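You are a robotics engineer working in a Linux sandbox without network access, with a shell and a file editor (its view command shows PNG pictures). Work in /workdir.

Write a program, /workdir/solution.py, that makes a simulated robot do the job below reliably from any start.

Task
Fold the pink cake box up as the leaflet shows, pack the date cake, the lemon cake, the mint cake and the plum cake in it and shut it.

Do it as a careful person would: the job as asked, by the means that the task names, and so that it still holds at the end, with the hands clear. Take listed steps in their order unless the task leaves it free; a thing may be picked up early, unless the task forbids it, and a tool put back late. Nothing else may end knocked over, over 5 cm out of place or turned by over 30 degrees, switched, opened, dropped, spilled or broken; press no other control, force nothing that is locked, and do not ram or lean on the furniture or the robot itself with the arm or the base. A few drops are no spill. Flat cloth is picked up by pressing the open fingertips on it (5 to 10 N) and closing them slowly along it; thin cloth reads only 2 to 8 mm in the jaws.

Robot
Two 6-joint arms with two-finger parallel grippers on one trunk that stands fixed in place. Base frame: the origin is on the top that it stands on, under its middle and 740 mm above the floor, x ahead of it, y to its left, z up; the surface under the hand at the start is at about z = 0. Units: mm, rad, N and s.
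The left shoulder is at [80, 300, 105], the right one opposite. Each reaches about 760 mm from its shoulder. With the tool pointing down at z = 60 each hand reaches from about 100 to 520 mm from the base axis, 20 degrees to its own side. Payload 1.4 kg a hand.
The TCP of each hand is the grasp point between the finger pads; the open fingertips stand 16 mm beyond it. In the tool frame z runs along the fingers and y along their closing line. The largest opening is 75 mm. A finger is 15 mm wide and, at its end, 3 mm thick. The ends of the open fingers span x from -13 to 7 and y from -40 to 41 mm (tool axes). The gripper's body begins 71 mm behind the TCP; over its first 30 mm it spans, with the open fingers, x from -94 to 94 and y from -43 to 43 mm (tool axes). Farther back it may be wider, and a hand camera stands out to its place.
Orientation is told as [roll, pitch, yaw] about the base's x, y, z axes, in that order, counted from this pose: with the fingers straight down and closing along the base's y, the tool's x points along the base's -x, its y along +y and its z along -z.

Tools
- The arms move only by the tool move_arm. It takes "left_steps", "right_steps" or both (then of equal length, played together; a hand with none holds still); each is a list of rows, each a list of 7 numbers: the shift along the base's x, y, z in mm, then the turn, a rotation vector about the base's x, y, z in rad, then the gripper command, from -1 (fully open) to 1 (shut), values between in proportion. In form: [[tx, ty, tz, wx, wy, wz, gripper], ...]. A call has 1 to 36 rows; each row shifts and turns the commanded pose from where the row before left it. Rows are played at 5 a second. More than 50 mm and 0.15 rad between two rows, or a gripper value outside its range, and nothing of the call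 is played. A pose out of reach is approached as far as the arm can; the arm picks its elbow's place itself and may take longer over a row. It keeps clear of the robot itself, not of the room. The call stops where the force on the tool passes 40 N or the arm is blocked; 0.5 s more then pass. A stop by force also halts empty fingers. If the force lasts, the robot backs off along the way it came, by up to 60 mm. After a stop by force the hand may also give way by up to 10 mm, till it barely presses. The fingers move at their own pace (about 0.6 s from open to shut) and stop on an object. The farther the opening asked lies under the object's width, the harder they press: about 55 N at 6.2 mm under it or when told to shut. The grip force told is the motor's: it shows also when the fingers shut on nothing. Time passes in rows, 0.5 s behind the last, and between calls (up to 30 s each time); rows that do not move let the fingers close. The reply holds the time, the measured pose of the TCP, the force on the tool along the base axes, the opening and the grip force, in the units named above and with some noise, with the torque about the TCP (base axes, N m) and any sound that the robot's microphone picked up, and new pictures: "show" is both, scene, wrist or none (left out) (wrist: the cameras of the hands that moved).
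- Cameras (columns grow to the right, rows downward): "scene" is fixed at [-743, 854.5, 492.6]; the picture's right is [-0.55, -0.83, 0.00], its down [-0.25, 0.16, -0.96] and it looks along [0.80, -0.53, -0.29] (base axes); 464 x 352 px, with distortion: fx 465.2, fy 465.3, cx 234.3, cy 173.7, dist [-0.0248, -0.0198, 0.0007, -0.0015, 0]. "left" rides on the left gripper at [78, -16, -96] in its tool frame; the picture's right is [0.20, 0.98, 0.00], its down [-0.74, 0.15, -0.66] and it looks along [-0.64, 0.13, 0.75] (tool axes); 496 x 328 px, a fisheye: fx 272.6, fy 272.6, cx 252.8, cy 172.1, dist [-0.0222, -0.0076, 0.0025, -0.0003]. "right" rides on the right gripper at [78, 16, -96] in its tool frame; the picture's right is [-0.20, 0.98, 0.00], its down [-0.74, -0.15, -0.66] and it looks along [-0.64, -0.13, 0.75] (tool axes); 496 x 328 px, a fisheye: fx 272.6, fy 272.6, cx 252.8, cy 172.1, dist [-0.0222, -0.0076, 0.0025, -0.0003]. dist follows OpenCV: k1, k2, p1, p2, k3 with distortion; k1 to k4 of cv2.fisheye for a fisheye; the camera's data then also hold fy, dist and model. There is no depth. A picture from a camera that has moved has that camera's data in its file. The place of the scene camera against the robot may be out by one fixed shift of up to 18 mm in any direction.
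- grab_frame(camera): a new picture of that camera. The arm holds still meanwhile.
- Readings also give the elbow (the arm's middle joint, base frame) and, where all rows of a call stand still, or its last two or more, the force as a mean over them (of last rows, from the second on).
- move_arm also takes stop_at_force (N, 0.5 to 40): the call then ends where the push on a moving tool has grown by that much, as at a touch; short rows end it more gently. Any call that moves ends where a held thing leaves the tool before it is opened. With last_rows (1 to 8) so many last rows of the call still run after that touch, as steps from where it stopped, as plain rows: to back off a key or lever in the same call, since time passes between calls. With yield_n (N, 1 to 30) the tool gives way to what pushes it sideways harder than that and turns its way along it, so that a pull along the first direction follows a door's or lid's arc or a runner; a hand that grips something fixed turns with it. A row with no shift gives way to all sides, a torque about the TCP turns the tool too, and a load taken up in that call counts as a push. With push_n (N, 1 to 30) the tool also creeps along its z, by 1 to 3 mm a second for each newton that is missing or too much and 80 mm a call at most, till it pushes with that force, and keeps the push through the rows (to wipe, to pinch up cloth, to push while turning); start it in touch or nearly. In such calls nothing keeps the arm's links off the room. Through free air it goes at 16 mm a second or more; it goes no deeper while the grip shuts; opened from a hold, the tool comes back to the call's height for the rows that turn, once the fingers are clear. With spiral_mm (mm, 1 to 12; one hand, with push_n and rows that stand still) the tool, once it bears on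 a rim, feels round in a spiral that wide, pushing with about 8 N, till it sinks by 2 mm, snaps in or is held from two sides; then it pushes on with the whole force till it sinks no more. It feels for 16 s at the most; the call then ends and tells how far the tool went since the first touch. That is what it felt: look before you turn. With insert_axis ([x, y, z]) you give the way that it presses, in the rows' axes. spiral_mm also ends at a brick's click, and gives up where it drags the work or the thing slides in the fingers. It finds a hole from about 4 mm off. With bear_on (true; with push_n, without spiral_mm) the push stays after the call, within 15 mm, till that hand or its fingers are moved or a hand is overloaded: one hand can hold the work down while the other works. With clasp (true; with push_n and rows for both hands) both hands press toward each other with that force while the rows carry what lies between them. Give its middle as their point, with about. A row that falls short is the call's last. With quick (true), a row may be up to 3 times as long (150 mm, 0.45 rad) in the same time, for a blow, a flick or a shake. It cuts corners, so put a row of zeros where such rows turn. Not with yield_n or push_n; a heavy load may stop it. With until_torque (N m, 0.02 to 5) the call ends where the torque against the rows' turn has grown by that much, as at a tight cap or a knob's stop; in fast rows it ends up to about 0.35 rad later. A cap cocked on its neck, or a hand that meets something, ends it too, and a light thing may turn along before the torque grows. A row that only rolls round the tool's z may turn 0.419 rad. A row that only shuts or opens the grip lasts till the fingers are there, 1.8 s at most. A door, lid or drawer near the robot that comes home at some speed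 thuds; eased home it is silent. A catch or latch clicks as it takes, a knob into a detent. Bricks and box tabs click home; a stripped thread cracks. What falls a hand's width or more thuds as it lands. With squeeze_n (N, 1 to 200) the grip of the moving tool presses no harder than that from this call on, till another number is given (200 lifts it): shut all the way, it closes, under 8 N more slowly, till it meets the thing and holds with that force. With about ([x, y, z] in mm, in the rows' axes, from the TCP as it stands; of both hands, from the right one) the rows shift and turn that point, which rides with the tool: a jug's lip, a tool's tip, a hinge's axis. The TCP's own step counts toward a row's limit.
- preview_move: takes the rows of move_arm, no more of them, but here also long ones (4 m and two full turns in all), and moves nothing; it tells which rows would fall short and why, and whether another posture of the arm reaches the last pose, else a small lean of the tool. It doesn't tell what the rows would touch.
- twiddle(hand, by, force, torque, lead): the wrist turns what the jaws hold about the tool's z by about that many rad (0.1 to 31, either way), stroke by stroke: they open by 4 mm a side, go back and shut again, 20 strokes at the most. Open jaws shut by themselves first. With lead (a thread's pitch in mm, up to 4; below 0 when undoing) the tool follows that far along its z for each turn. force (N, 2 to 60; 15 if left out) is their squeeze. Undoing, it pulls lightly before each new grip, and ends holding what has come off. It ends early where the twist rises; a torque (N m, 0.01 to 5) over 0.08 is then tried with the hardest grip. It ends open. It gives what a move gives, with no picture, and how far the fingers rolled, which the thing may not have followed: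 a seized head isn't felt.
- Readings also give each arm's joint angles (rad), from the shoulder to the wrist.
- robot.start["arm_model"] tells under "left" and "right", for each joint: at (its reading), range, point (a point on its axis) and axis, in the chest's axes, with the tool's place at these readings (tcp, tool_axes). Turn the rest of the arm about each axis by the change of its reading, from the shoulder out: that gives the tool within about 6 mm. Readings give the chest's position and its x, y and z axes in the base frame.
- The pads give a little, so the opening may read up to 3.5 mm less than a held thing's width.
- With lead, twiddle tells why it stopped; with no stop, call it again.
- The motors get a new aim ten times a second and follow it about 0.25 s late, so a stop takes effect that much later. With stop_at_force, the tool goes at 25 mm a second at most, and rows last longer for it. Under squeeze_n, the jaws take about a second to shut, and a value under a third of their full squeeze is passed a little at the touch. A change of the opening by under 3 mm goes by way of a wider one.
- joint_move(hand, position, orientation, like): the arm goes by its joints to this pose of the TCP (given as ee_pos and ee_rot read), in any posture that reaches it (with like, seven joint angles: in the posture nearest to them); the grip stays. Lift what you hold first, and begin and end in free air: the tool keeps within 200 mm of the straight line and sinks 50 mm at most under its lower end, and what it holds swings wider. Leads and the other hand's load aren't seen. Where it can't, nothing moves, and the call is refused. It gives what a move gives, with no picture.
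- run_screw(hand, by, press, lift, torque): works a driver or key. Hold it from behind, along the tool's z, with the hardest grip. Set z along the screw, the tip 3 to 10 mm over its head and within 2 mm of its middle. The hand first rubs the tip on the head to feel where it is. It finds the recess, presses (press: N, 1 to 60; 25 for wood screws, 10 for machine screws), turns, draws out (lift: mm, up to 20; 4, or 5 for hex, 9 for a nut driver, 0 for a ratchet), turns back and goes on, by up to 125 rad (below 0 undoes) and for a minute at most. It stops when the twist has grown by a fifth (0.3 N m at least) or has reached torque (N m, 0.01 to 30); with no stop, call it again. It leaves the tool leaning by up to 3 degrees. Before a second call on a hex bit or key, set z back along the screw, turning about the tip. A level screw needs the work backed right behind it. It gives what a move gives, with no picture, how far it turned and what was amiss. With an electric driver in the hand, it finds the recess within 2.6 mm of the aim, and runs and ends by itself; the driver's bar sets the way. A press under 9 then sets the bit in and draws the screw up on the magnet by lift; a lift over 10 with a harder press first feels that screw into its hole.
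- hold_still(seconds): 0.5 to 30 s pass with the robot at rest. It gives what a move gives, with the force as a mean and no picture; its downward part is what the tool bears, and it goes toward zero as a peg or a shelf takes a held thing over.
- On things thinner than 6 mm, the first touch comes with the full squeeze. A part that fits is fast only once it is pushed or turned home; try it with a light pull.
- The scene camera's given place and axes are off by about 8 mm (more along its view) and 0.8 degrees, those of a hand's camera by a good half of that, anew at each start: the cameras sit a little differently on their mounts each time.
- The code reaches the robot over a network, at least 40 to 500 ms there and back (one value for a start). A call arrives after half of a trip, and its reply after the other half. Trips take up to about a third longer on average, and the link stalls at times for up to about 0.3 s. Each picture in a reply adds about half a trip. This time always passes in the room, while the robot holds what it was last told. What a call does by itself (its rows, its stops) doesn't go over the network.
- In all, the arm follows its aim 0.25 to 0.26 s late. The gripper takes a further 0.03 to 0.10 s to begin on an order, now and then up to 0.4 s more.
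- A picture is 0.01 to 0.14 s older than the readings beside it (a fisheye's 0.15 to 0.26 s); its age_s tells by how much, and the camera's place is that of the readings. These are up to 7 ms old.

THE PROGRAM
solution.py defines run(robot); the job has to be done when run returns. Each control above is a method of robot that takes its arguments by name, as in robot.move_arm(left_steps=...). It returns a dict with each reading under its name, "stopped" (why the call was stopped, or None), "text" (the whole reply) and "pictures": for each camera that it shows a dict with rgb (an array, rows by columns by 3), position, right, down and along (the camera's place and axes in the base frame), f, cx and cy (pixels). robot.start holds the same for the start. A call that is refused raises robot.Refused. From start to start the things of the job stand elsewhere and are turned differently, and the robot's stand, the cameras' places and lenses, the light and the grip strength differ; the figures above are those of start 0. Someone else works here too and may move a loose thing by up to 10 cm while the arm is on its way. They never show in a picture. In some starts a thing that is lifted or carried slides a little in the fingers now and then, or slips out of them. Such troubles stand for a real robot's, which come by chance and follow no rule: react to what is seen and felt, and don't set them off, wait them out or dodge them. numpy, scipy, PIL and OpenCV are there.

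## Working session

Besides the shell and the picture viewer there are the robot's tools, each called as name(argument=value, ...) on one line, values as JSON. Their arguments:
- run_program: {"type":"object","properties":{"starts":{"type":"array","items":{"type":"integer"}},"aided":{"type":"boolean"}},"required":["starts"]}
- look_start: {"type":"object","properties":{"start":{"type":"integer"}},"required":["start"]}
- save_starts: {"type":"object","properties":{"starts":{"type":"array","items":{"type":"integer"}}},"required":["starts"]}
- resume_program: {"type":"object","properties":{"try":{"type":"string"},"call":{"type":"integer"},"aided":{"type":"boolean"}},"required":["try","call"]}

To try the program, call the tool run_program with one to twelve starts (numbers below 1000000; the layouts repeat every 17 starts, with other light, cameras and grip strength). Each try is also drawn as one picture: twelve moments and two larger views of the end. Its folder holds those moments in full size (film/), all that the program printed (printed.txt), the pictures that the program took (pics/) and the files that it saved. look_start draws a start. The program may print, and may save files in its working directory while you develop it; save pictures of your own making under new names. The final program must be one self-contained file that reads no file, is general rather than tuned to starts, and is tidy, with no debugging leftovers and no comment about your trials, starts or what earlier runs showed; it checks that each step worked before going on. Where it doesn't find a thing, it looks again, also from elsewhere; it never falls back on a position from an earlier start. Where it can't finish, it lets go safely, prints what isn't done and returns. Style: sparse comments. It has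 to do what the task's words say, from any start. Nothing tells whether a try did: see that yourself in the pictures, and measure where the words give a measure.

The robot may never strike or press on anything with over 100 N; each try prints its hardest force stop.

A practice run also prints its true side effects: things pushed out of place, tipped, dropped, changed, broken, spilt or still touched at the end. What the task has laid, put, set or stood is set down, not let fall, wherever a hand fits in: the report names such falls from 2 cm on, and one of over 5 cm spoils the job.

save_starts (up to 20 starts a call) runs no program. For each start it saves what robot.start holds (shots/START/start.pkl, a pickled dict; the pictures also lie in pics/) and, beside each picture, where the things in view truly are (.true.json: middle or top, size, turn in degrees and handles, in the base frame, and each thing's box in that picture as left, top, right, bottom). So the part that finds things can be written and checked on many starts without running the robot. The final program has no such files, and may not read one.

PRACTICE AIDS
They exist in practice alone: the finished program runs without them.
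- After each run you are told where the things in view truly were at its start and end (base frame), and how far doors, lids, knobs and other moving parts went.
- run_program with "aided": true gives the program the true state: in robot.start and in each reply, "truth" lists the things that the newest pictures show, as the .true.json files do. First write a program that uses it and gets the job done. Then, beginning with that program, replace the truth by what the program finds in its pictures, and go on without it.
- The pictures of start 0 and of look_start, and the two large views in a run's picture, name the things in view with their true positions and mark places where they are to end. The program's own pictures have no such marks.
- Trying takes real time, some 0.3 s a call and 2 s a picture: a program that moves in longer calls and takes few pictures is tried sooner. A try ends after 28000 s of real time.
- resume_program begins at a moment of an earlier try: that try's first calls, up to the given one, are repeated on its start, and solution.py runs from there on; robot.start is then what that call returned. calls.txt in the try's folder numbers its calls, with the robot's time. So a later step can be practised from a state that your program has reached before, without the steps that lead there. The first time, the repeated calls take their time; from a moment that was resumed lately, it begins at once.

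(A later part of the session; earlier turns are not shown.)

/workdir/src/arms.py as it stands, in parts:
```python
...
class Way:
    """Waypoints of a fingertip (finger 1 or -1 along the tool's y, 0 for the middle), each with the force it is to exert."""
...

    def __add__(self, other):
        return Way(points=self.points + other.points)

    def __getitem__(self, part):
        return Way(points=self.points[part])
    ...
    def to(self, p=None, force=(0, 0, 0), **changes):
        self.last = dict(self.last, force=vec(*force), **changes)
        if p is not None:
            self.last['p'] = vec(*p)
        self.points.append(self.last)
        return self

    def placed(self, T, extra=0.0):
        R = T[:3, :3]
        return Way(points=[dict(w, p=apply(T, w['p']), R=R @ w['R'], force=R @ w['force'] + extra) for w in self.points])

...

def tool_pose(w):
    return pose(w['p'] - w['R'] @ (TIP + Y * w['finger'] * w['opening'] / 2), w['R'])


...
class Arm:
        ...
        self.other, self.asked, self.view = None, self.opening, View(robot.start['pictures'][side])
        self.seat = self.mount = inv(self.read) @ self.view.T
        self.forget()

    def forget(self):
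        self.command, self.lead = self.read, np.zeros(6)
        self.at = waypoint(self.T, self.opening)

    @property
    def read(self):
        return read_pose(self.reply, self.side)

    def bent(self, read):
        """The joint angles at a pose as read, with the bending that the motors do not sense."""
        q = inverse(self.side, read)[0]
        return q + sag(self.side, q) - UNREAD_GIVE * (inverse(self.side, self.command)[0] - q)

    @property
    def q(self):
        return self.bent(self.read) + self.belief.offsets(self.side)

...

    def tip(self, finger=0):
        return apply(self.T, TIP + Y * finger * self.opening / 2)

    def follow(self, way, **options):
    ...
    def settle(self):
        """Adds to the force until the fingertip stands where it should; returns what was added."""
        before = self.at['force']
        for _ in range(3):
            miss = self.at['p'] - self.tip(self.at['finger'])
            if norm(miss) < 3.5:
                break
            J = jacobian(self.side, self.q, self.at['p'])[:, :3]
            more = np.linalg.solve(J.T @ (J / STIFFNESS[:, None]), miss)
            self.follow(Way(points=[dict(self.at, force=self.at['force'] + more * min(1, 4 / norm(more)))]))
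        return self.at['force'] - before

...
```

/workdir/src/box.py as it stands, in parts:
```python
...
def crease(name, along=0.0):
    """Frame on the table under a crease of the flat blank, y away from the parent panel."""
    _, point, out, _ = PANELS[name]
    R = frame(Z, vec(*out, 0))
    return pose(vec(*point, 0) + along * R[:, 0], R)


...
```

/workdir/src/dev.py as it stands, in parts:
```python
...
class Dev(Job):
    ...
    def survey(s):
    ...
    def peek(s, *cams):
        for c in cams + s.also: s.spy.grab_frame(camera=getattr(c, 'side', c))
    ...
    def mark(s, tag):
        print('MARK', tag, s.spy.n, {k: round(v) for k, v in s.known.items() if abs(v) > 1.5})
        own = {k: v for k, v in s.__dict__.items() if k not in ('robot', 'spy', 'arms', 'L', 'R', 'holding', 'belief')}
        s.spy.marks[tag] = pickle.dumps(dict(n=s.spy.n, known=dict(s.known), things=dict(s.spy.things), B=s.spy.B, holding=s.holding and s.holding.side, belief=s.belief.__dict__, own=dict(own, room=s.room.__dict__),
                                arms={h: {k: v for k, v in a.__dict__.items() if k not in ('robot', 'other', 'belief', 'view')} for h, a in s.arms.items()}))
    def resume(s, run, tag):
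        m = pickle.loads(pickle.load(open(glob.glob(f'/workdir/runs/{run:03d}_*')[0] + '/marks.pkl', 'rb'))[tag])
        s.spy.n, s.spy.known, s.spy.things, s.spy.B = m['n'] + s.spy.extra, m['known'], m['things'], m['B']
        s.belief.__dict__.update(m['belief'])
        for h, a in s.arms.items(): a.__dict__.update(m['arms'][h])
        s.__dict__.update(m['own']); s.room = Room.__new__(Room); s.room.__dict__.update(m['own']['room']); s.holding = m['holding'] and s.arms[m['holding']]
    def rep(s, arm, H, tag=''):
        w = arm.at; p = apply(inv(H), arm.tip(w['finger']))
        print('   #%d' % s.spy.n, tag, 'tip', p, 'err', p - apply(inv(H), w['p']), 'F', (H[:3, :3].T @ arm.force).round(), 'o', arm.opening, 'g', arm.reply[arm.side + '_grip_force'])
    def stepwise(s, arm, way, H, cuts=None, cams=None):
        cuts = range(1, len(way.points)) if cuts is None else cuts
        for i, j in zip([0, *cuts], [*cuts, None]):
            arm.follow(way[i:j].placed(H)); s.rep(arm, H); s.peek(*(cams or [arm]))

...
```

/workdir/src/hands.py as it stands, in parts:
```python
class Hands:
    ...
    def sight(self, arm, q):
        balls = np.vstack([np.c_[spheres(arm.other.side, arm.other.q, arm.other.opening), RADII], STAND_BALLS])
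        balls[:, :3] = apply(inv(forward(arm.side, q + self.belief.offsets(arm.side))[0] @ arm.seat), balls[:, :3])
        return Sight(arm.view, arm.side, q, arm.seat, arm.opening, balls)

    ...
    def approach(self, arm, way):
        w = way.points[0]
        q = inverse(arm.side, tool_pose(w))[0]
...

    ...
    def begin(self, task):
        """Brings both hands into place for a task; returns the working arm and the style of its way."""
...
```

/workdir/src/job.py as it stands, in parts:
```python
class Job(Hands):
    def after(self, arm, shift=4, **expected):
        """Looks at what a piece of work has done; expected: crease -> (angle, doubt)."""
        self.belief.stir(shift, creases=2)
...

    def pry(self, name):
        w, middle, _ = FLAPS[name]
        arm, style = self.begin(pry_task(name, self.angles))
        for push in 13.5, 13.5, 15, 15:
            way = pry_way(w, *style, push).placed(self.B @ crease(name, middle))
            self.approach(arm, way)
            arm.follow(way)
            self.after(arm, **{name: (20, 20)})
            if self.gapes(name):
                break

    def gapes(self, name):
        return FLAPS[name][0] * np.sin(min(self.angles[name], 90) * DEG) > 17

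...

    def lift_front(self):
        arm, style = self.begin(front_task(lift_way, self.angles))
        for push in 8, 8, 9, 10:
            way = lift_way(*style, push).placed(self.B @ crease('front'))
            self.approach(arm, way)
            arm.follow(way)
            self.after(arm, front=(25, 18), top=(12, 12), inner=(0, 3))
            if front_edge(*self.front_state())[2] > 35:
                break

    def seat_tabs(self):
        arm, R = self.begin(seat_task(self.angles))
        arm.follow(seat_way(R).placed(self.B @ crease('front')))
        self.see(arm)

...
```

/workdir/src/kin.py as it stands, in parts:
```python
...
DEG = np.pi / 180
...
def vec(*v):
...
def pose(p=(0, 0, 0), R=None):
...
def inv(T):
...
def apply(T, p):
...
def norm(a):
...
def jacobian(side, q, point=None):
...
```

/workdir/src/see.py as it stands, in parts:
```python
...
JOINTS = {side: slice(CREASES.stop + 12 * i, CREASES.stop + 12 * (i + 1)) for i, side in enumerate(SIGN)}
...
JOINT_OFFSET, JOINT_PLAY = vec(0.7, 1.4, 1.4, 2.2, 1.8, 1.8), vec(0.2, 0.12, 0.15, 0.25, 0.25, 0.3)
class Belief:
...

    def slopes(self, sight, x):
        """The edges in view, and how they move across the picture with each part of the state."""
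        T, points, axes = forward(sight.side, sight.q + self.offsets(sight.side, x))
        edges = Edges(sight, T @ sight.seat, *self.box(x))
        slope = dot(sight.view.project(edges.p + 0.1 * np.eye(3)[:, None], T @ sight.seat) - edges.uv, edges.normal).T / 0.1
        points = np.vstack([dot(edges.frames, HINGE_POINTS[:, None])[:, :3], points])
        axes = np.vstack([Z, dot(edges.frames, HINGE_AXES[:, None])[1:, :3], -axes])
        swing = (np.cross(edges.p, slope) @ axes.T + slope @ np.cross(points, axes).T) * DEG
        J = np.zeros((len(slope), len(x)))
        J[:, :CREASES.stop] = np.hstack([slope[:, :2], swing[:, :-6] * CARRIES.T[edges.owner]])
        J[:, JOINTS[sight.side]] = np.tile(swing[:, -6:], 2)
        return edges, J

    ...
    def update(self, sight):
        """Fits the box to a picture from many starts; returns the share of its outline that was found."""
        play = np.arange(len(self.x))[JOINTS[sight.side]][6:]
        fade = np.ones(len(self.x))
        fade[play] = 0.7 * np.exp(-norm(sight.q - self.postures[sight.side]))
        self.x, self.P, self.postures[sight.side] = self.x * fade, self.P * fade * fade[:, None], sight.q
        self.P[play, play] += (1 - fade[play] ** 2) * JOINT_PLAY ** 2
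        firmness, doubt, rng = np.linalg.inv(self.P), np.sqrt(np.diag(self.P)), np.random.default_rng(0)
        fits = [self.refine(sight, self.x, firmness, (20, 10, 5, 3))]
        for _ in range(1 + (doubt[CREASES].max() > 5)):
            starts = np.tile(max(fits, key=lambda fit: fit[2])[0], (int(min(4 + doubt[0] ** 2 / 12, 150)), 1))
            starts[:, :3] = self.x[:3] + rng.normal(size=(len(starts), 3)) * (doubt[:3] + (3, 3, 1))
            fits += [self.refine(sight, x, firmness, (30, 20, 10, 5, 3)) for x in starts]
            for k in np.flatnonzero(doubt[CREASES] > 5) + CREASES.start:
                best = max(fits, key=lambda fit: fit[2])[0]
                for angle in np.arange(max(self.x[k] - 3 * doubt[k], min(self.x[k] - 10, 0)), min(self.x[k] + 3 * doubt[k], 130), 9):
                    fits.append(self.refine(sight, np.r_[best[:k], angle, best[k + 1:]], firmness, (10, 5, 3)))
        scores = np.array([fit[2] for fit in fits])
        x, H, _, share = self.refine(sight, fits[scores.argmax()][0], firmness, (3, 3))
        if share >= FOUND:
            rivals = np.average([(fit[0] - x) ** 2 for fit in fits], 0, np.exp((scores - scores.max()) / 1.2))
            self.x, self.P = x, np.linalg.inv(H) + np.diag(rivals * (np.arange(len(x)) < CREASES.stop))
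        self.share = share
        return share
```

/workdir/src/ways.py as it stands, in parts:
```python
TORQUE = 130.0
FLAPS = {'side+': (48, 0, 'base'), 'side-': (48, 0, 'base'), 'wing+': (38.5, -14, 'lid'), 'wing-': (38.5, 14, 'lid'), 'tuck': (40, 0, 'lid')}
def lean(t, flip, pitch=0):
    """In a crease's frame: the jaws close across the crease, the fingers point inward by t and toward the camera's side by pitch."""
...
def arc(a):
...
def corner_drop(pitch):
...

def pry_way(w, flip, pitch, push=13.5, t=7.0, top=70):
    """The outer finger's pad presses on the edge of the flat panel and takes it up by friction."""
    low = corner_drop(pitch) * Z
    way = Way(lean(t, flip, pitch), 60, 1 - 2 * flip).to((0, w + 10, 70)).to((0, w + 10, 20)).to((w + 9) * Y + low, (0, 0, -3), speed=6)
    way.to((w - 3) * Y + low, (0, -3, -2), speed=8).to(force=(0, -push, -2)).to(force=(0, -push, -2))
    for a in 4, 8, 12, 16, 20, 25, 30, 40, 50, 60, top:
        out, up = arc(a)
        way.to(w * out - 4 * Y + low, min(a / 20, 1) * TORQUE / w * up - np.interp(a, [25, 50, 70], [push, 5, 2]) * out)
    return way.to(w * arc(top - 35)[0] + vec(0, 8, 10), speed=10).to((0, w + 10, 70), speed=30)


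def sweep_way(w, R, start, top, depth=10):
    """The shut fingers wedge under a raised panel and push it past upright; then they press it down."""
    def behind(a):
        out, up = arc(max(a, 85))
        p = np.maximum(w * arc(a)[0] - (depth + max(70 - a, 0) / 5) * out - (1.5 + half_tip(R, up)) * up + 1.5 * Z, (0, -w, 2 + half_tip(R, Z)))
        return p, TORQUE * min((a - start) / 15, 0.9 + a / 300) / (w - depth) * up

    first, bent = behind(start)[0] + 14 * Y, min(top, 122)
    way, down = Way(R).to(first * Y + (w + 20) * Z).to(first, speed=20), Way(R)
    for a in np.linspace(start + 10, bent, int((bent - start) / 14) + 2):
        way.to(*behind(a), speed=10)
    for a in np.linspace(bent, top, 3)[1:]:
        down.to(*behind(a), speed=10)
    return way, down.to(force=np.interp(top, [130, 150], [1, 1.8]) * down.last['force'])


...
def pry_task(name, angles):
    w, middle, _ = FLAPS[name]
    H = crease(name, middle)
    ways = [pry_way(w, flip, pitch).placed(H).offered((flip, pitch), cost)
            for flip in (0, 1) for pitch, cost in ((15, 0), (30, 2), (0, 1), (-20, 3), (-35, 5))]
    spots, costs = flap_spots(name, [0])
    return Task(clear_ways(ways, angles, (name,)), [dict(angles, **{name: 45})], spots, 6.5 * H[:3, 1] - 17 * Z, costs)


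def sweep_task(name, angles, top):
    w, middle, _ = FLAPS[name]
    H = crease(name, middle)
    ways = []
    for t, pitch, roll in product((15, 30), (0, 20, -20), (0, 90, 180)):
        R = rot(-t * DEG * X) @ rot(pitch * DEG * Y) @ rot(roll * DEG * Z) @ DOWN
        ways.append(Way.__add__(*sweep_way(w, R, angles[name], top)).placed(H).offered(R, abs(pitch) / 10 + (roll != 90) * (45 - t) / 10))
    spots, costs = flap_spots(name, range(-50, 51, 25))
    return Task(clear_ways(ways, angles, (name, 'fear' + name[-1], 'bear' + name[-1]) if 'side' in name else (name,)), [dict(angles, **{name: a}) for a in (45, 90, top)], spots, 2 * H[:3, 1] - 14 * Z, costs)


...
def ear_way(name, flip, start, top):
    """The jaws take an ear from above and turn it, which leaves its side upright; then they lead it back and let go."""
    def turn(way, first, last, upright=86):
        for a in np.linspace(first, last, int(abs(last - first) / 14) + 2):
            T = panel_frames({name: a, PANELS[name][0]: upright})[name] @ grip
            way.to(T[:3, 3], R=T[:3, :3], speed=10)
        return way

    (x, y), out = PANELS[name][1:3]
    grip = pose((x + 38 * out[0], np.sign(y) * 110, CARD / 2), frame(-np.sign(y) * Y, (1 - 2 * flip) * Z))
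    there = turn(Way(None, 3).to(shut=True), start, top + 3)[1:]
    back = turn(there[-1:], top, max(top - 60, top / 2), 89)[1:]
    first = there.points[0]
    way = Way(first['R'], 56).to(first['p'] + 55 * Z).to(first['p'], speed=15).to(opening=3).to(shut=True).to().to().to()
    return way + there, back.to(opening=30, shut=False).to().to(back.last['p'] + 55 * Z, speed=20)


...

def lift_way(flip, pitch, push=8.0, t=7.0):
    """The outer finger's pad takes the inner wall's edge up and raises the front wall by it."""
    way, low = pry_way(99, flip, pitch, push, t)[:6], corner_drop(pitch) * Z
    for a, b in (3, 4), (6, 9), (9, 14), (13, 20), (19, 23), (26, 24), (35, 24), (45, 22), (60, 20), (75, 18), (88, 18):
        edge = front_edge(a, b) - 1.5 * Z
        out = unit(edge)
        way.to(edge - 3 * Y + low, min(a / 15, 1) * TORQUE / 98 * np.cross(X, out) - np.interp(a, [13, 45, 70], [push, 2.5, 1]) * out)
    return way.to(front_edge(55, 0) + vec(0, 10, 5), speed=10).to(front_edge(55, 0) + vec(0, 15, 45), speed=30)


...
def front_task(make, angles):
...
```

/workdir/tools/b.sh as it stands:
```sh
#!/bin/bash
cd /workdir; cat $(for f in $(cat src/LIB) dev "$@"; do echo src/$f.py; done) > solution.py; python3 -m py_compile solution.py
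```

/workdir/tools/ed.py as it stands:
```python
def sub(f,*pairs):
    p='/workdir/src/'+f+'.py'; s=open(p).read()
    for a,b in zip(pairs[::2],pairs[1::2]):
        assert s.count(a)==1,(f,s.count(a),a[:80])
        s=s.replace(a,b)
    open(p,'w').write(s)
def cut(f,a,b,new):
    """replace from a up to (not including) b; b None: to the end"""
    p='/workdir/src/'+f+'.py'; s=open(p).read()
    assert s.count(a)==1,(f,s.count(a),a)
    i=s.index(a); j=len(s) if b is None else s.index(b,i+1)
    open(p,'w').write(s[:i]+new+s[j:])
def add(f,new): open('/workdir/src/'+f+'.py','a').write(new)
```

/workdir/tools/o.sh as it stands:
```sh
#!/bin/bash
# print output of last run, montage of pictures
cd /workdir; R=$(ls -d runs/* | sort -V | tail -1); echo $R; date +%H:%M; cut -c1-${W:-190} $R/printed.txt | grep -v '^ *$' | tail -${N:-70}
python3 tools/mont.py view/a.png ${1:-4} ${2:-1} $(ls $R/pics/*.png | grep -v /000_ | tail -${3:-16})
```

```bash
cd /workdir && cat > /tmp/e.py <<'EOF'
exec(open('/workdir/tools/ed.py').read())
cut('ways','def pry_way(','def sweep_way','''def nudge_way(w, flip, pitch, push):
    """The outer finger comes down on the table beside a flat panel; then its pad presses on the edge."""
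    low = corner_drop(pitch) * Z
    down = Way(lean(7, flip, pitch), 60, 1 - 2 * flip).to((0, w + 12, 70)).to((0, w + 12, 20)).to((w + 11) * Y + low, -3 * Z, speed=6)
    return down, down[-1:].to((w - 2) * Y + low, (0, -3, -2), speed=8).to(w * Y + low, (0, -push, -2))[1:]


def pry_way(w, flip, pitch, push=17.0):
    """The push on the edge makes the panel buckle upward at its crease as the finger rises."""
    way, low = Way(lean(7, flip, pitch), 60, 1 - 2 * flip), corner_drop(pitch) * Z
    for a in 3, 6, 9, 12, 15, 18, 22, 26, 30, 36, 44, 52, 60, 70:
        out, up = arc(a)
        way.to(w * out + low, min(a / 25, 1) * TORQUE / w * up - np.interp(a, [30, 55, 70], [push, 7, 3]) * out, speed=8)
    return way.to(w * arc(35)[0] + vec(0, 10, 10), speed=10).to((0, w + 12, 70), speed=30)


''')
sub('ways',"ways = [pry_way(w, flip, pitch).placed(H)","ways = [joined(*nudge_way(w, flip, pitch, 17), pry_way(w, flip, pitch)).placed(H)",
 "6.5 * H[:3, 1] - 17 * Z","8 * H[:3, 1] - 19 * Z",
 "way, low = pry_way(99, flip, pitch, push, t)[:6], corner_drop(pitch) * Z","way, low = Way(lean(7, flip, pitch), 60, 1 - 2 * flip), corner_drop(pitch) * Z",
 "def lift_way(flip, pitch, push=8.0, t=7.0)","def lift_way(flip, pitch, push=9.0)",
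 "way.to(edge - 3 * Y + low, min(a / 15, 1) * TORQUE / 98 * np.cross(X, out) - np.interp(a, [13, 45, 70], [push, 2.5, 1]) * out)","way.to(edge + low, min(a / 15, 1) * TORQUE / 98 * np.cross(X, out) - np.interp(a, [13, 45, 70], [push, 3.5, 2]) * out, speed=8)")
s=open('/workdir/src/ways.py').read().replace('Way.__add__(','joined('); open('/workdir/src/ways.py','w').write(s)
sub('arms','''    def __add__(self, other):
        return Way(points=self.points + other.points)

''','','def tool_pose(w):','''def joined(*ways):
    return Way(points=[w for way in ways for w in way.points])


def tool_pose(w):''')
sub('ways','return way + there, back','return joined(way, there), back')
sub('see','''    def slopes(self''','''    def touch(self, side, q, tip, height):
        """A fingertip that was believed at tip is known to be at this height."""
        self.moved(side, q)
        J = np.zeros(len(self.x))
        J[JOINTS[side]] = np.tile(jacobian(side, q, tip)[:, 2] * DEG, 2)
        gain = self.P @ J / (J @ self.P @ J + 0.5)
        self.x, self.P = self.x + gain * (height - tip[2]), self.P - np.outer(gain, J @ self.P)

    def moved(self, side, q):
        play = np.arange(len(self.x))[JOINTS[side]][6:]
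        fade = np.ones(len(self.x))
        fade[play] = 0.7 * np.exp(-norm(q - self.postures[side]))
        self.x, self.P, self.postures[side] = self.x * fade, self.P * fade * fade[:, None], q
        self.P[play, play] += (1 - fade[play] ** 2) * JOINT_PLAY ** 2

    def slopes(self''','''        play = np.arange(len(self.x))[JOINTS[sight.side]][6:]
        fade = np.ones(len(self.x))
        fade[play] = 0.7 * np.exp(-norm(sight.q - self.postures[sight.side]))
        self.x, self.P, self.postures[sight.side] = self.x * fade, self.P * fade * fade[:, None], sight.q
        self.P[play, play] += (1 - fade[play] ** 2) * JOINT_PLAY ** 2
''','''        self.moved(sight.side, sight.q)
''')
cut('job','    def pry(self','    def gapes','''    def nudge(self, arm, H, down, against):
        """Brings a pad against a flat panel's edge; returns the crease's frame as the finger has felt it."""
        self.approach(arm, down.placed(H))
        arm.follow(down.placed(H))
        self.rep(arm, H)
        H = pose(np.clip(arm.miss[2], -8, 8) * Z) @ H
        arm.follow(against.placed(H))
        self.rep(arm, H)
        return pose(np.clip(arm.miss, -8, 8)) @ H

    def pry(self, name):
        w, middle, _ = FLAPS[name]
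        arm, style = self.begin(pry_task(name, self.angles))
        self.rep(arm.other, self.B)
        H = self.nudge(arm, self.B @ crease(name, middle), *nudge_way(w, *style, 17))
        arm.follow(pry_way(w, *style).placed(H))
        self.after(arm, **{name: (20, 20)})

''')
sub('arms','''    def tip(self, finger=0):''','''    @property
    def miss(self):
        return self.tip(self.at['finger']) - self.at['p']

    def tip(self, finger=0):''',"""            miss = self.at['p'] - self.tip(self.at['finger'])
            if norm(miss) < 3.5:""","""            if norm(self.miss) < 3.5:""","STIFFNESS[:, None]), miss)","STIFFNESS[:, None]), -self.miss)")
cut('job','    def lift_front','    def seat_tabs','''    def lift_front(self):
        arm, style = self.begin(front_task(lambda *style: joined(*nudge_way(99, *style, 9), lift_way(*style)), self.angles))
        H = self.nudge(arm, self.B @ crease('front'), *nudge_way(99, *style, 9))
        arm.follow(lift_way(*style).placed(H))
        self.after(arm, front=(25, 18), top=(12, 12), inner=(0, 3))

''')
EOF
python3 /tmp/e.py; cat > src/t2.py <<'EOF'

def main(d):
    d.spy.mute = True; d.survey(); d.mark('survey')
    for name in 'side+', 'side-', 'wing+', 'wing-', 'tuck':
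        try: print('==', name); d.pry(name)
        except Trouble as e: print('TROUBLE', e)
EOF
cat > tools/p.sh <<'EOF'
#!/bin/bash
# printed output of all starts of the last run (or run $R), filtered by grep pattern $1
cd /workdir; n=${R:-$(ls -d runs/* | sort -V | tail -1 | sed 's/runs.//;s/_.*//')}; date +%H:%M
for d in runs/${n}_start${S:-*}; do echo "## $d"; grep -v '^ *$' $d/printed.txt | grep -E "${1:-.}" | cut -c1-${W:-150} | tail -${N:-60}; done
EOF
chmod +x tools/p.sh; tools/b.sh t2
```

```text
(no output)
```

run_program(starts=[1,5,9], aided=true)

```text
start 1: the program ran to its end; ended at 130 s after 50 calls; force stops 0; side effects: cake box lid is still touched; picture: runs/070_start1/film.png
truly, at the start (base frame, mm): pink cake box middle [316.0, 192.0, 2.0], turned 103.0 degrees; date cake middle [674.0, 112.0, 20.0], turned 104.0 degrees; pink cake box inside top [314.0, 192.0, 3.0], turned 103.0 degrees; lemon cake middle [659.0, 201.0, 20.0], turned 100.0 degrees; mint cake middle [570.0, 185.0, 20.0], turned 104.0 degrees; plum cake middle [585.0, 97.0, 20.0], turned 92.0 degrees; pink cake box right front ear middle [402.0, 320.0, 2.0], turned to -0.0 degrees (shut 90.0, open 0.0); pink cake box front wall middle [424.0, 217.0, 2.0], turned to -0.0 degrees (shut 90.0, open 0.0); pink cake box wall top middle [451.0, 223.0, 2.0], turned to -0.0 degrees (shut 90.0, open 0.0); pink cake box inner wall middle [477.0, 230.0, 2.0], turned to 0.0 degrees (shut 90.0, open 0.0); pink cake box right side middle [292.0, 295.0, 2.0], turned to 0.0 degrees (shut 90.0, open 0.0); pink cake box left front ear middle [449.0, 115.0, 2.0], turned to -0.0 degrees (shut 90.0, open 0.0); pink cake box right back ear middle [185.0, 270.0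, 2.0], turned to 0.0 degrees (shut 90.0, open 0.0); pink cake box left side middle [340.0, 89.0, 2.0], turned to 0.0 degrees (shut 90.0, open 0.0); cake box leaflet middle [601.0, -169.0, 133.0], turned 166.0 degrees; pink cake box back wall middle [208.0, 167.0, 2.0], turned to -0.0 degrees (shut 90.0, open 0.0)
truly, at the end (base frame, mm): pink cake box middle [346.0, 103.0, 2.0], turned 94.0 degrees; date cake middle [675.0, 112.0, 20.0], turned 104.0 degrees; pink cake box inside top [345.0, 103.0, 3.0], turned 94.0 degrees; lemon cake middle [660.0, 201.0, 20.0], turned 100.0 degrees; mint cake middle [571.0, 186.0, 20.0], turned 104.0 degrees; plum cake middle [586.0, 97.0, 20.0], turned 92.0 degrees; pink cake box lid middle [131.0, 89.0, 1.0], turned to 0.0 degrees (shut 90.0, open 0.0); pink cake box lid flap middle [30.0, 82.0, 2.0], turned to 0.1 degrees (shut 90.0, open 0.0); pink cake box left lid wing middle [134.0, -7.0, 2.0], turned to 0.1 degrees (shut 90.0, open 0.0); pink cake box right lid wing middle [121.0, 184.0, 2.0], turned to 0.2 degrees (shut 90.0, open 0.0); pink cake box back wall middle [236.0, 96.0, 2.0], turned to -0.1 degrees (shut 90.0, open 0.0); pink cake box left back ear middle [243.0, -10.0, 2.0], turned to 0.3 degrees (shut 90.0, open 0.0); pink cake box right back ear middle [230.0, 201.0, 2.0], turned to 0.4 degrees (shut 90.0, open 0.0); pink cake box left side middle [353.0, -3.0, 2.0], turned to 0.4 degrees (shut 90.0, open 0.0); pink cake box right side middle [340.0, 208.0, 2.0], turned to 0.2 degrees (shut 90.0, open 0.0); pink cake box front wall middle [457.0, 110.0, 2.0], turned to 0.0 degrees (shut 90.0, open 0.0)
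truly, parts that move: pink cake box right front ear turns from 90 (shut) to 0 (open) degrees: -0 at the start, -0 to 0.1 on the way, 0.1 at the end; pink cake box front wall turns from 90 (shut) to 0 (open) degrees: -0 at the start, -0 to 0.1 on the way, 0 at the end; pink cake box wall top turns from 90 (shut) to 0 (open) degrees: -0 at the start, -0 to 0.1 on the way, 0.1 at the end; pink cake box inner wall turns from 90 (shut) to 0 (open) degrees: 0 at the start, 0 to 0.1 on the way, 0.1 at the end; pink cake box right side turns from 90 (shut) to 0 (open) degrees: 0 at the start, 0 to 0.3 on the way, 0.2 at the end; pink cake box left front ear turns from 90 (shut) to 0 (open) degrees: -0 at the start, -0 to 0.2 on the way, 0.1 at the end; pink cake box right back ear turns from 90 (shut) to 0 (open) degrees: 0 at the start, 0 to 0.4 on the way, 0.4 at the end; pink cake box left side turns from 90 (shut) to 0 (open) degrees: 0 at the start, 0 to 0.4 on the way, 0.4 at the end

start 5: the program ran to its end; ended at 88 s after 39 calls; force stops 0; side effects: none; picture: runs/070_start5/film.png
truly, at the start (base frame, mm): pink cake box middle [365.0, 193.0, 2.0], turned 60.0 degrees; date cake middle [601.0, 187.0, 20.0], turned -45.0 degrees; pink cake box inside top [363.0, 194.0, 3.0], turned 60.0 degrees; lemon cake middle [660.0, 119.0, 20.0], turned -49.0 degrees; mint cake middle [728.0, 178.0, 20.0], turned -45.0 degrees; plum cake middle [669.0, 246.0, 20.0], turned -57.0 degrees; pink cake box right side middle [418.0, 285.0, 2.0], turned to 0.0 degrees (shut 90.0, open 0.0); pink cake box right back ear middle [322.0, 340.0, 2.0], turned to 0.0 degrees (shut 90.0, open 0.0); pink cake box back wall middle [269.0, 249.0, 2.0],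 turned to -0.0 degrees (shut 90.0, open 0.0); pink cake box right front ear middle [515.0, 228.0, 2.0], turned to -0.0 degrees (shut 90.0, open 0.0); pink cake box front wall middle [461.0, 138.0, 2.0], turned to -0.0 degrees (shut 90.0, open 0.0); cake box leaflet middle [539.0, -149.0, 133.0], turned 177.0 degrees; pink cake box right lid wing middle [223.0, 386.0, 2.0], turned to 0.0 degrees (shut 90.0, open 0.0); pink cake box wall top middle [484.0, 124.0, 2.0], turned to -0.0 degrees (shut 90.0, open 0.0); pink cake box left side middle [312.0, 102.0, 2.0], turned to -0.0 degrees (shut 90.0, open 0.0); pink cake box lid middle [178.0, 301.0, 2.0], turned to 0.0 degrees (shut 90.0, open 0.0)
truly, at the end (base frame, mm): pink cake box middle [374.0, 187.0, 2.0], turned 60.0 degrees; date cake middle [601.0, 187.0, 20.0], turned -45.0 degrees; pink cake box inside top [373.0, 188.0, 3.0], turned 60.0 degrees; lemon cake middle [661.0, 119.0, 20.0], turned -49.0 degrees; mint cake middle [728.0, 178.0, 20.0], turned -45.0 degrees; plum cake middle [669.0, 246.0, 20.0], turned -57.0 degrees; pink cake box lid middle [188.0, 296.0, 2.0], turned to 0.1 degrees (shut 90.0, open 0.0); pink cake box right lid wing middle [234.0, 380.0, 2.0], turned to 0.2 degrees (shut 90.0, open 0.0); pink cake box lid flap middle [101.0, 348.0, 2.0], turned to 0.1 degrees (shut 90.0, open 0.0); pink cake box left lid wing middle [137.0, 216.0, 2.0], turned to 0.0 degrees (shut 90.0, open 0.0); pink cake box left back ear middle [226.0, 152.0, 2.0], turned to 0.1 degrees (shut 90.0, open 0.0); pink cake box back wall middle [279.0, 243.0, 2.0], turned to -0.1 degrees (shut 90.0, open 0.0); pink cake box right back ear middle [333.0, 334.0, 2.0], turned to 0.1 degrees (shut 90.0, open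 0.0); pink cake box left side middle [321.0, 96.0, 2.0], turned to 0.2 degrees (shut 90.0, open 0.0); pink cake box right side middle [428.0, 278.0, 2.0], turned to 0.1 degrees (shut 90.0, open 0.0); pink cake box left front ear middle [418.0, 39.0, 2.0], turned to 0.2 degrees (shut 90.0, open 0.0)
truly, parts that move: pink cake box right side turns from 90 (shut) to 0 (open) degrees: 0 at the start, 0 to 0.1 on the way, 0.1 at the end; pink cake box right back ear turns from 90 (shut) to 0 (open) degrees: 0 at the start, 0 to 0.1 on the way, 0.1 at the end; pink cake box back wall turns from 90 (shut) to 0 (open) degrees: -0 at the start, -0.1 to 0.1 on the way, -0.1 at the end; pink cake box right front ear turns from 90 (shut) to 0 (open) degrees: -0 at the start, -0 to 0.1 on the way, 0.1 at the end; pink cake box front wall turns from 90 (shut) to 0 (open) degrees: -0 at the start, -0 to 0.3 on the way, 0.3 at the end; pink cake box right lid wing turns from 90 (shut) to 0 (open) degrees: 0 at the start, 0 to 0.2 on the way, 0.2 at the end; pink cake box wall top turns from 90 (shut) to 0 (open) degrees: -0 at the start, -0 to 0.1 on the way, 0.1 at the end; pink cake box left side turns from 90 (shut) to 0 (open) degrees: -0 at the start, -0 to 0.2 on the way, 0.2 at the end

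start 9: the program ran to its end; ended at 117 s after 41 calls; force stops 0; side effects: cake box lid is still touched; picture: runs/070_start9/film.png
truly, at the start (base frame, mm): pink cake box middle [318.0, 141.0, 2.0], turned 95.0 degrees; date cake middle [647.0, 58.0, 20.0], turned 87.0 degrees; pink cake box inside top [316.0, 141.0, 3.0], turned 95.0 degrees; lemon cake middle [659.0, 147.0, 20.0], turned 83.0 degrees; mint cake middle [569.0, 159.0, 20.0], turned 87.0 degrees; plum cake middle [558.0, 69.0, 20.0], turned 75.0 degrees; pink cake box right front ear middle [421.0, 255.0, 2.0], turned to -0.0 degrees (shut 90.0, open 0.0); pink cake box right side middle [309.0, 246.0, 2.0], turned to 0.0 degrees (shut 90.0, open 0.0); pink cake box front wall middle [428.0, 150.0, 2.0], turned to -0.0 degrees (shut 90.0, open 0.0); pink cake box wall top middle [456.0, 152.0, 2.0], turned to -0.0 degrees (shut 90.0, open 0.0); cake box leaflet middle [535.0, -162.0, 133.0], turned 174.0 degrees; pink cake box inner wall middle [483.0, 154.0, 2.0], turned to 0.0 degrees (shut 90.0, open 0.0); pink cake box right back ear middle [200.0, 237.0, 2.0], turned to 0.0 degrees (shut 90.0, open 0.0); pink cake box back wall middle [208.0, 132.0, 2.0], turned to -0.0 degrees (shut 90.0, open 0.0); pink cake box left front ear middle [439.0, 45.0, 2.0], turned to -0.0 degrees (shut 90.0, open 0.0); pink cake box left side middle [327.0, 36.0, 2.0], turned to 0.0 degrees (shut 90.0, open 0.0)
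truly, at the end (base frame, mm): pink cake box middle [321.0, 104.0, 2.0], turned 92.0 degrees; date cake middle [647.0, 58.0, 20.0], turned 87.0 degrees; pink cake box inside top [319.0, 104.0, 3.0], turned 92.0 degrees; lemon cake middle [659.0, 147.0, 20.0], turned 83.0 degrees; mint cake middle [569.0, 159.0, 20.0], turned 87.0 degrees; plum cake middle [558.0, 69.0, 20.0], turned 75.0 degrees; pink cake box lid middle [104.0, 98.0, 1.0], turned to 0.0 degrees (shut 90.0, open 0.0); pink cake box lid flap middle [4.0, 95.0, 1.0], turned to 0.1 degrees (shut 90.0, open 0.0); pink cake box right lid wing middle [98.0, 193.0, 2.0], turned to 0.1 degrees (shut 90.0, open 0.0); pink cake box left lid wing middle [104.0, 2.0, 2.0], turned to 0.1 degrees (shut 90.0, open 0.0); pink cake box back wall middle [210.0, 101.0, 2.0], turned to -0.0 degrees (shut 90.0, open 0.0); pink cake box right back ear middle [207.0, 206.0, 4.0], turned to 0.0 degrees (shut 90.0, open 0.0); pink cake box left back ear middle [214.0, -5.0, 2.0], turned to 0.0 degrees (shut 90.0, open 0.0); pink cake box right side middle [317.0, 210.0, 4.0], turned to 5.9 degrees (shut 90.0, open 0.0); pink cake box left side middle [324.0, -1.0, 2.0], turned to 0.3 degrees (shut 90.0, open 0.0); pink cake box front wall middle [431.0, 107.0, 2.0], turned to 0.0 degrees (shut 90.0, open 0.0)
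truly, parts that move: pink cake box right front ear turns from 90 (shut) to 0 (open) degrees: -0 at the start, -0 to -0 on the way, -0 at the end; pink cake box right side turns from 90 (shut) to 0 (open) degrees: 0 at the start, 0 to 5.9 on the way, 5.9 at the end; pink cake box front wall turns from 90 (shut) to 0 (open) degrees: -0 at the start, -0 to -0 on the way, 0 at the end; pink cake box wall top turns from 90 (shut) to 0 (open) degrees: -0 at the start, -0 to -0 on the way, -0 at the end; pink cake box inner wall turns from 90 (shut) to 0 (open) degrees: 0 at the start, 0 to 0 on the way, -0 at the end; pink cake box right back ear turns from 90 (shut) to 0 (open) degrees: 0 at the start, 0 to 0 on the way, 0 at the end; pink cake box back wall turns from 90 (shut) to 0 (open) degrees: -0 at the start, -0 to 0.1 on the way, -0 at the end; pink cake box left front ear turns from 90 (shut) to 0 (open) degrees: -0 at the start, -0 to -0 on the way, 0 at the end
```

```bash
cd /workdir && W=130 tools/p.sh '==|tip|TROUBLE|plan|slide|see.*~|hand|Error'
```

```text
02:14
## runs/070_start1
== side+
plan (314,192,13) left (0, 15) 25 hold [  0.  -23.5   3. ] [ 0.2  0.4 -0.9]
   #17  tip [ -5.9 -20.7   7.4] err [-5.1  4.7  4.4] F [  0.   8. -22.] o 0.0 g 46.1
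   #18  tip [ 3.1 58.5  3.1] err [ 3.1 -0.5  1.7] F [-3. -1. -8.] o 60.0 g 0.1
   #19  tip [ 1.8 51.8  1. ] err [ 1.8  3.8 -0.4] F [  1. -16.  -2.] o 61.3 g 8.3
   #21 see l 0.91 h0.8 (316,194,13) d(-0,0,-0.8) side+ 0(-2~3)
== side-
plan (316,194,12) right (1, -20) 10 hold [-0.  23.5  3. ] [ 0.6 -0.2 -0.8]
   #27  tip [ 0.6 24.7  3.4] err [ 1.7 -1.7  0.4] F [  1.  -7. -20.] o 0.0 g 42.3
   #28  tip [ 4.5 61.3  2.5] err [4.5 2.3 0.6] F [-2. -1. -7.] o 59.5 g 0.0
   #29 stopped in row 5 (right hand): the arm was blocked; the commanded pose is now the measured one
TROUBLE the right arm was stopped in row 5 (right hand): the arm was blocked; the commanded pose is now the measured one
== wing+
slide (345,89,12) left None 25 
   #33 left hand out of reach, approached as far as the arm can: row 18 (row 18: the arm would meet the other arm; short by 11.0 m
TROUBLE on the left, the arm would meet the other arm
== wing-
slide (328,148,12) left None 25 
plan (343,103,3) right (1, 30) 10 hold [-230.   -12.5    3. ] [ 0.1 -0.4 -0.9]
   #41 left hand out of reach, approached as far as the arm can: row 12 (row 12: the arm would meet the robot's body; short by 28.
   #43  tip [-227.8   -8.4    3.8] err [ 0.4 -6.3  5.3] F [  3.  -4. -22.] o 0.0 g 46.3
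   #44  tip [-3.  48.   5.2] err [-3.  -1.5  2.5] F [ 0. -0. -7.] o 59.5 g 0.0
   #45  tip [-2.3 43.2  0.9] err [-2.3  4.7 -1.8] F [  2. -16.  -2.] o 60.9 g 8.4
   #47 see r 0.85 h1.5 (346,103,4) d(-4,-2,-0.5) wing- 0(+1~6)
   #49 see r 0.86 h0.4 (346,103,4) d(-4,-2,-0.6) wing- 0(-2~2)
== tuck
   #50 left hand out of reach, approached as far as the arm can: row 4 (row 4: the arm would meet the robot's body; short by 7.0 m
TROUBLE on the left, the arm would meet the robot's body
## runs/070_start5
== side+
plan (369,190,-31) left (0, 0) 12 hold [  0.  -23.5   3. ] [ 0.5  0.2 -0.8]
   #17  tip [  1.3 -22.5  15.6] err [ 4.4  1.3 12.6] F [  2.   9. -22.] o 0.0 g 43.4
   #18  tip [ 2.8 58.7  3.9] err [ 2.8 -0.3  3.9] F [-2.  0. -8.] o 59.8 g 0.0
   #19  tip [ 4.7 54.6  0. ] err [4.7 6.6 0. ] F [  2. -18.   1.] o 61.6 g 8.4
   #21 see l 0.87 h0.7 (366,194,-30) d(8,0,-1.8) side+ 0(+0~3)
== side-
   #22 right hand out of reach, approached as far as the arm can: row 8 (row 8: the arm would meet the other arm; short by 13.0 mm
TROUBLE on the right, the arm would meet the other arm
== wing+
slide (343,140,-32) left None 25 
   #23 right hand out of reach, approached as far as the arm can: row 1 (row 1: the arm would meet the other arm; short by 14.0 mm
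TROUBLE on the right, the arm would meet the other arm
== wing-
slide (380,183,-32) left None 25 
plan (384,179,-32) right (1, 30) 2 hold [-230.    27.5    3. ] [ 0.1 -0.3 -0.9]
   #31  tip [-221.8   24.8    6.9] err [ 1.1 -3.9  3.9] F [  0.  -9. -25.] o 0.0 g 42.0
   #33  tip [-4.2 51.1  7.1] err [-4.2  1.6  4.4] F [-0.  1. -5.] o 60.5 g 0.2
   #34  tip [-10.7  45.7  -4.6] err [-10.7   7.2  -7.3] F [  1. -20.  -1.] o 61.9 g 9.2
   #36 see r 0.86 h1.6 (374,187,-30) d(3,-5,-2.4) wing- 0(+6~6)
   #38 see r 0.88 h0.4 (374,187,-30) d(3,-5,-2.5) wing- 0(-4~2)
== tuck
TROUBLE no place was found where both hands reach the box
## runs/070_start9
== side+
plan (324,135,3) left (0, 15) 13 hold [ -0.  -23.5   3. ] [ 0.2  0.4 -0.9]
   #16  tip [ -3.3 -22.5   7.7] err [-2.3  1.1  4.7] F [  0.   8. -22.] o 0.0 g 34.6
   #17  tip [ 3.  59.8  4. ] err [3.  0.8 2.6] F [-3. -0. -9.] o 60.1 g 0.1
   #18  tip [ 1.3 51.5  0.8] err [ 1.3  3.5 -0.6] F [  0. -16.  -2.] o 61.6 g 7.9
   #20 see l 0.90 h0.8 (318,142,4) d(8,-6,-1.2) side+ 6(-3~3)
== side-
plan (327,137,3) right (1, 0) 10 hold [-0.  23.5  3. ] [ 0.4 -0.2 -0.9]
   #26  tip [-2.4 25.1  4.1] err [-1.8 -0.7  1.1] F [  2.  -8. -23.] o 0.0 g 36.0
   #27  tip [ 1.7 60.6  1.1] err [1.7 1.6 1.1] F [-1. -0. -6.] o 60.1 g 0.0
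   #28  tip [ 3.9 52.7 -1.2] err [ 3.9  4.7 -1.2] F [ -1. -17.  -2.] o 61.6 g 9.0
   #30 see r 0.90 h0.7 (319,140,4) d(9,-6,-1.3) side- 0(-1~3)
== wing+
TROUBLE no place was found where both hands reach the box
== wing-
slide (326,99,3) left None 25 
slide (329,95,1) left None 25 
plan (329,98,-0) right (1, 30) 5 hold [-230.   -12.5    3. ] [ 0.1 -0.4 -0.9]
   #40 left hand out of reach, approached as far as the arm can: row 11 (row 11: the arm would meet the robot's body; short by 28.
TROUBLE on the left, the arm would meet the robot's body
== tuck
   #41 left hand out of reach, approached as far as the arm can: row 2 (row 2: the arm would meet the robot's body; short by 14.0 
TROUBLE on the left, the arm would meet the robot's body
```

```bash
cd /workdir && cat > src/t2.py <<'EOF'

def main(d):
    d.survey(); d.mark('survey')
    name = 'side+'; w, middle, _ = FLAPS[name]
    arm, style = d.begin(pry_task(name, d.angles)); d.mark('begun')
    H = d.nudge(arm, d.B @ crease(name, middle), *nudge_way(w, *style, 17))
    d.stepwise(arm, pry_way(w, *style)[:12], H, [2, 3, 4, 5, 6, 7, 8, 9, 10, 11])
EOF
tools/b.sh t2
```

```text
(no output)
```

run_program(starts=[1], aided=true)

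```text
start 1: the program ran to its end; ended at 63 s after 41 calls; force stops 0; side effects: cake box is still touched; picture: runs/071_start1/film.png
truly, at the start (base frame, mm): pink cake box middle [316.0, 192.0, 2.0], turned 103.0 degrees; date cake middle [674.0, 112.0, 20.0], turned 104.0 degrees; pink cake box inside top [314.0, 192.0, 3.0], turned 103.0 degrees; lemon cake middle [659.0, 201.0, 20.0], turned 100.0 degrees; mint cake middle [570.0, 185.0, 20.0], turned 104.0 degrees; plum cake middle [585.0, 97.0, 20.0], turned 92.0 degrees; pink cake box right front ear middle [402.0, 320.0, 2.0], turned to -0.0 degrees (shut 90.0, open 0.0); pink cake box front wall middle [424.0, 217.0, 2.0], turned to -0.0 degrees (shut 90.0, open 0.0); pink cake box wall top middle [451.0, 223.0, 2.0], turned to -0.0 degrees (shut 90.0, open 0.0); pink cake box inner wall middle [477.0, 230.0, 2.0], turned to 0.0 degrees (shut 90.0, open 0.0); pink cake box right side middle [292.0, 295.0, 2.0], turned to 0.0 degrees (shut 90.0, open 0.0); pink cake box left front ear middle [449.0, 115.0, 2.0], turned to -0.0 degrees (shut 90.0, open 0.0); pink cake box right back ear middle [185.0, 270.0, 2.0], turned to 0.0 degrees (shut 90.0, open 0.0); pink cake box left side middle [340.0, 89.0, 2.0], turned to 0.0 degrees (shut 90.0, open 0.0); cake box leaflet middle [601.0, -169.0, 133.0], turned 166.0 degrees; pink cake box back wall middle [208.0, 167.0, 2.0], turned to -0.0 degrees (shut 90.0, open 0.0)
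truly, at the end (base frame, mm): pink cake box middle [317.0, 192.0, 2.0], turned 102.0 degrees; date cake middle [674.0, 112.0, 20.0], turned 104.0 degrees; pink cake box inside top [315.0, 192.0, 3.0], turned 102.0 degrees; lemon cake middle [659.0, 201.0, 20.0], turned 100.0 degrees; mint cake middle [570.0, 185.0, 20.0], turned 104.0 degrees; plum cake middle [585.0, 97.0, 20.0], turned 92.0 degrees; pink cake box right side middle [295.0, 295.0, 3.0], turned to 4.6 degrees (shut 90.0, open 0.0); pink cake box left side middle [340.0, 89.0, 2.0], turned to 0.1 degrees (shut 90.0, open 0.0); pink cake box back wall middle [209.0, 169.0, 2.0], turned to 0.1 degrees (shut 90.0, open 0.0); pink cake box right front ear middle [404.0, 319.0, 3.0], turned to -0.0 degrees (shut 90.0, open 0.0); pink cake box front wall middle [425.0, 216.0, 2.0], turned to 0.0 degrees (shut 90.0, open 0.0); pink cake box left back ear middle [232.0, 66.0, 2.0], turned to 0.1 degrees (shut 90.0, open 0.0); pink cake box left front ear middle [450.0, 113.0, 2.0], turned to 0.0 degrees (shut 90.0, open 0.0); pink cake box wall top middle [452.0, 222.0, 2.0], turned to -0.0 degrees (shut 90.0, open 0.0); pink cake box right back ear middle [187.0, 272.0, 3.0], turned to 0.0 degrees (shut 90.0, open 0.0); pink cake box inner wall middle [478.0, 228.0, 2.0], turned to -0.0 degrees (shut 90.0, open 0.0)
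truly, parts that move: pink cake box right front ear turns from 90 (shut) to 0 (open) degrees: -0 at the start, -0 to -0 on the way, -0 at the end; pink cake box front wall turns from 90 (shut) to 0 (open) degrees: -0 at the start, -0 to -0 on the way, 0 at the end; pink cake box wall top turns from 90 (shut) to 0 (open) degrees: -0 at the start, -0 to -0 on the way, -0 at the end; pink cake box inner wall turns from 90 (shut) to 0 (open) degrees: 0 at the start, 0 to 0 on the way, -0 at the end; pink cake box right side turns from 90 (shut) to 0 (open) degrees: 0 at the start, 0 to 21.5 on the way, 4.6 at the end; pink cake box left front ear turns from 90 (shut) to 0 (open) degrees: -0 at the start, -0 to -0 on the way, 0 at the end; pink cake box right back ear turns from 90 (shut) to 0 (open) degrees: 0 at the start, 0 to 0 on the way, 0 at the end; pink cake box left side turns from 90 (shut) to 0 (open) degrees: 0 at the start, 0 to 0.1 on the way, 0.1 at the end
```

```bash
cd /workdir && N=28 W=170 tools/o.sh 4 0.8 12
```

```text
runs/071_start1
02:16
   #12 see r 0.92 h0.5 (316,192,13) d(-0,2,-0.1)
   #12 see r 0.90 h0.4 (316,192,13) d(-1,-1,-0.2)
MARK survey 12 {}
plan (315,191,13) left (0, 15) 25 hold [ -0.  -23.5   3. ] [ 0.2  0.4 -0.9]
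   #17 see l 0.90 h0.4 (316,193,13) d(0,0,-0.3)
MARK begun 17 {}
   #18  tip [ 2.  59.8  3.7] err [2.  0.8 2.3] F [-2. -0. -8.] o 60.0 g 0.1
   #19  tip [ 0.8 50.9  1.3] err [ 0.8  2.9 -0.1] F [ -1. -17.  -3.] o 61.4 g 8.3
   #20  tip [-0.9 48.1  3.1] err [-0.9  0.4 -3.3] F [  1. -15.   2.] o 61.3 g 7.7
   #21 truth side+:2
   #22  tip [-0.8 48.1  3.2] err [-0.8  0.7 -5.7] F [  1. -16.   2.] o 61.3 g 7.9
   #24  tip [-0.5 48.4  4.6] err [-0.5  1.4 -6.8] F [  1. -15.   2.] o 61.2 g 7.7
   #25 truth side+:5
   #26  tip [-0.6 47.9  6.5] err [-0.6  1.5 -7.3] F [  2. -16.   2.] o 61.2 g 7.2
   #27 truth side+:7
   #28  tip [-0.5 47.8  7.6] err [-0.5  2.1 -8.6] F [  2. -17.   2.] o 61.3 g 7.7
   #29 truth side+:8
   #30  tip [ 0.  46.9 10.5] err [ 0.   2.4 -8.9] F [ -0. -19.   2.] o 61.5 g 9.1
   #31 truth side+:12
   #32  tip [ 0.2 46.4 11.2] err [  0.2   3.3 -11.3] F [  1. -17.   2.] o 61.4 g 8.5
   #33 truth box (317,193,13), side+:13
   #34  tip [ 1.3 45.4 12.2] err [  1.3   3.8 -13.2] F [  1. -18.   2.] o 61.5 g 9.2
   #35 truth box (317,192,12), side+:14
   #36  tip [ 1.6 43.1 18.1] err [  1.6   4.2 -11.5] F [  2. -17.   1.] o 61.3 g 7.5
   #37 truth side+:22
   #38  tip [  8.3 -10.4  26. ] err [  8.3 -45.   -8.7] F [-1.  0.  1.] o 60.0 g 0.1
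   #39 truth side+:5
   #40  tip [11.4 -4.5 29.8] err [ 11.4 -34.1  -9.4] F [0. 0. 0.] o 60.0 g 0.0
```

```bash
cd /workdir && cat > src/t2.py <<'EOF'

def main(d):
    d.resume(71, 'begun'); arm = d.L; d.spy.quiet = True
    name = 'side+'; w, middle, _ = FLAPS[name]
    for t, pitch, push in (7, 15, 5), (7, 0, 5), (-8, 0, 5), (20, 0, 5), (7, 30, 5), (7, 15, 8), (7, 0, 8):
        H = d.B @ crease(name, middle); low = corner_drop(pitch) * Z
        down = Way(lean(t, 0, pitch), 60, 1).to((0, w + 12, 25)).to((w + 11) * Y + low, -2 * Z, speed=6)
        arm.follow(down.placed(H)); H = pose(arm.miss[2] * Z) @ H
        arm.follow(down[-1:].to((w - 2) * Y + low, (0, -3, -2), speed=8).to(w * Y + low, (0, -push, -2))[1:].placed(H)); H = pose(arm.miss) @ H
        o = []
        for a in range(3, 24, 2):
            out, up = arc(a)
            arm.follow(down[-1:].to(w * out + low, -push * Y)[1:].placed(H))
            p = apply(inv(H), arm.tip(1)) - low; F = H[:3, :3].T @ arm.force
            d.peek(arm)
            o.append('%.1f/%.1f N%.1f z%+.0f' % (p[2], 48 * np.sin(d.known[name] * DEG), 2 * arm.reply['left_grip_force'], F[2]))
            if p[1] < w - 6 or d.known[name] > 12: break
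        print((t, pitch, push), ' | '.join(o))
        arm.follow(down[-1:].to((0, w + 12, 20))[1:].placed(H))
EOF
tools/b.sh t2
```

```text
(no output)
```

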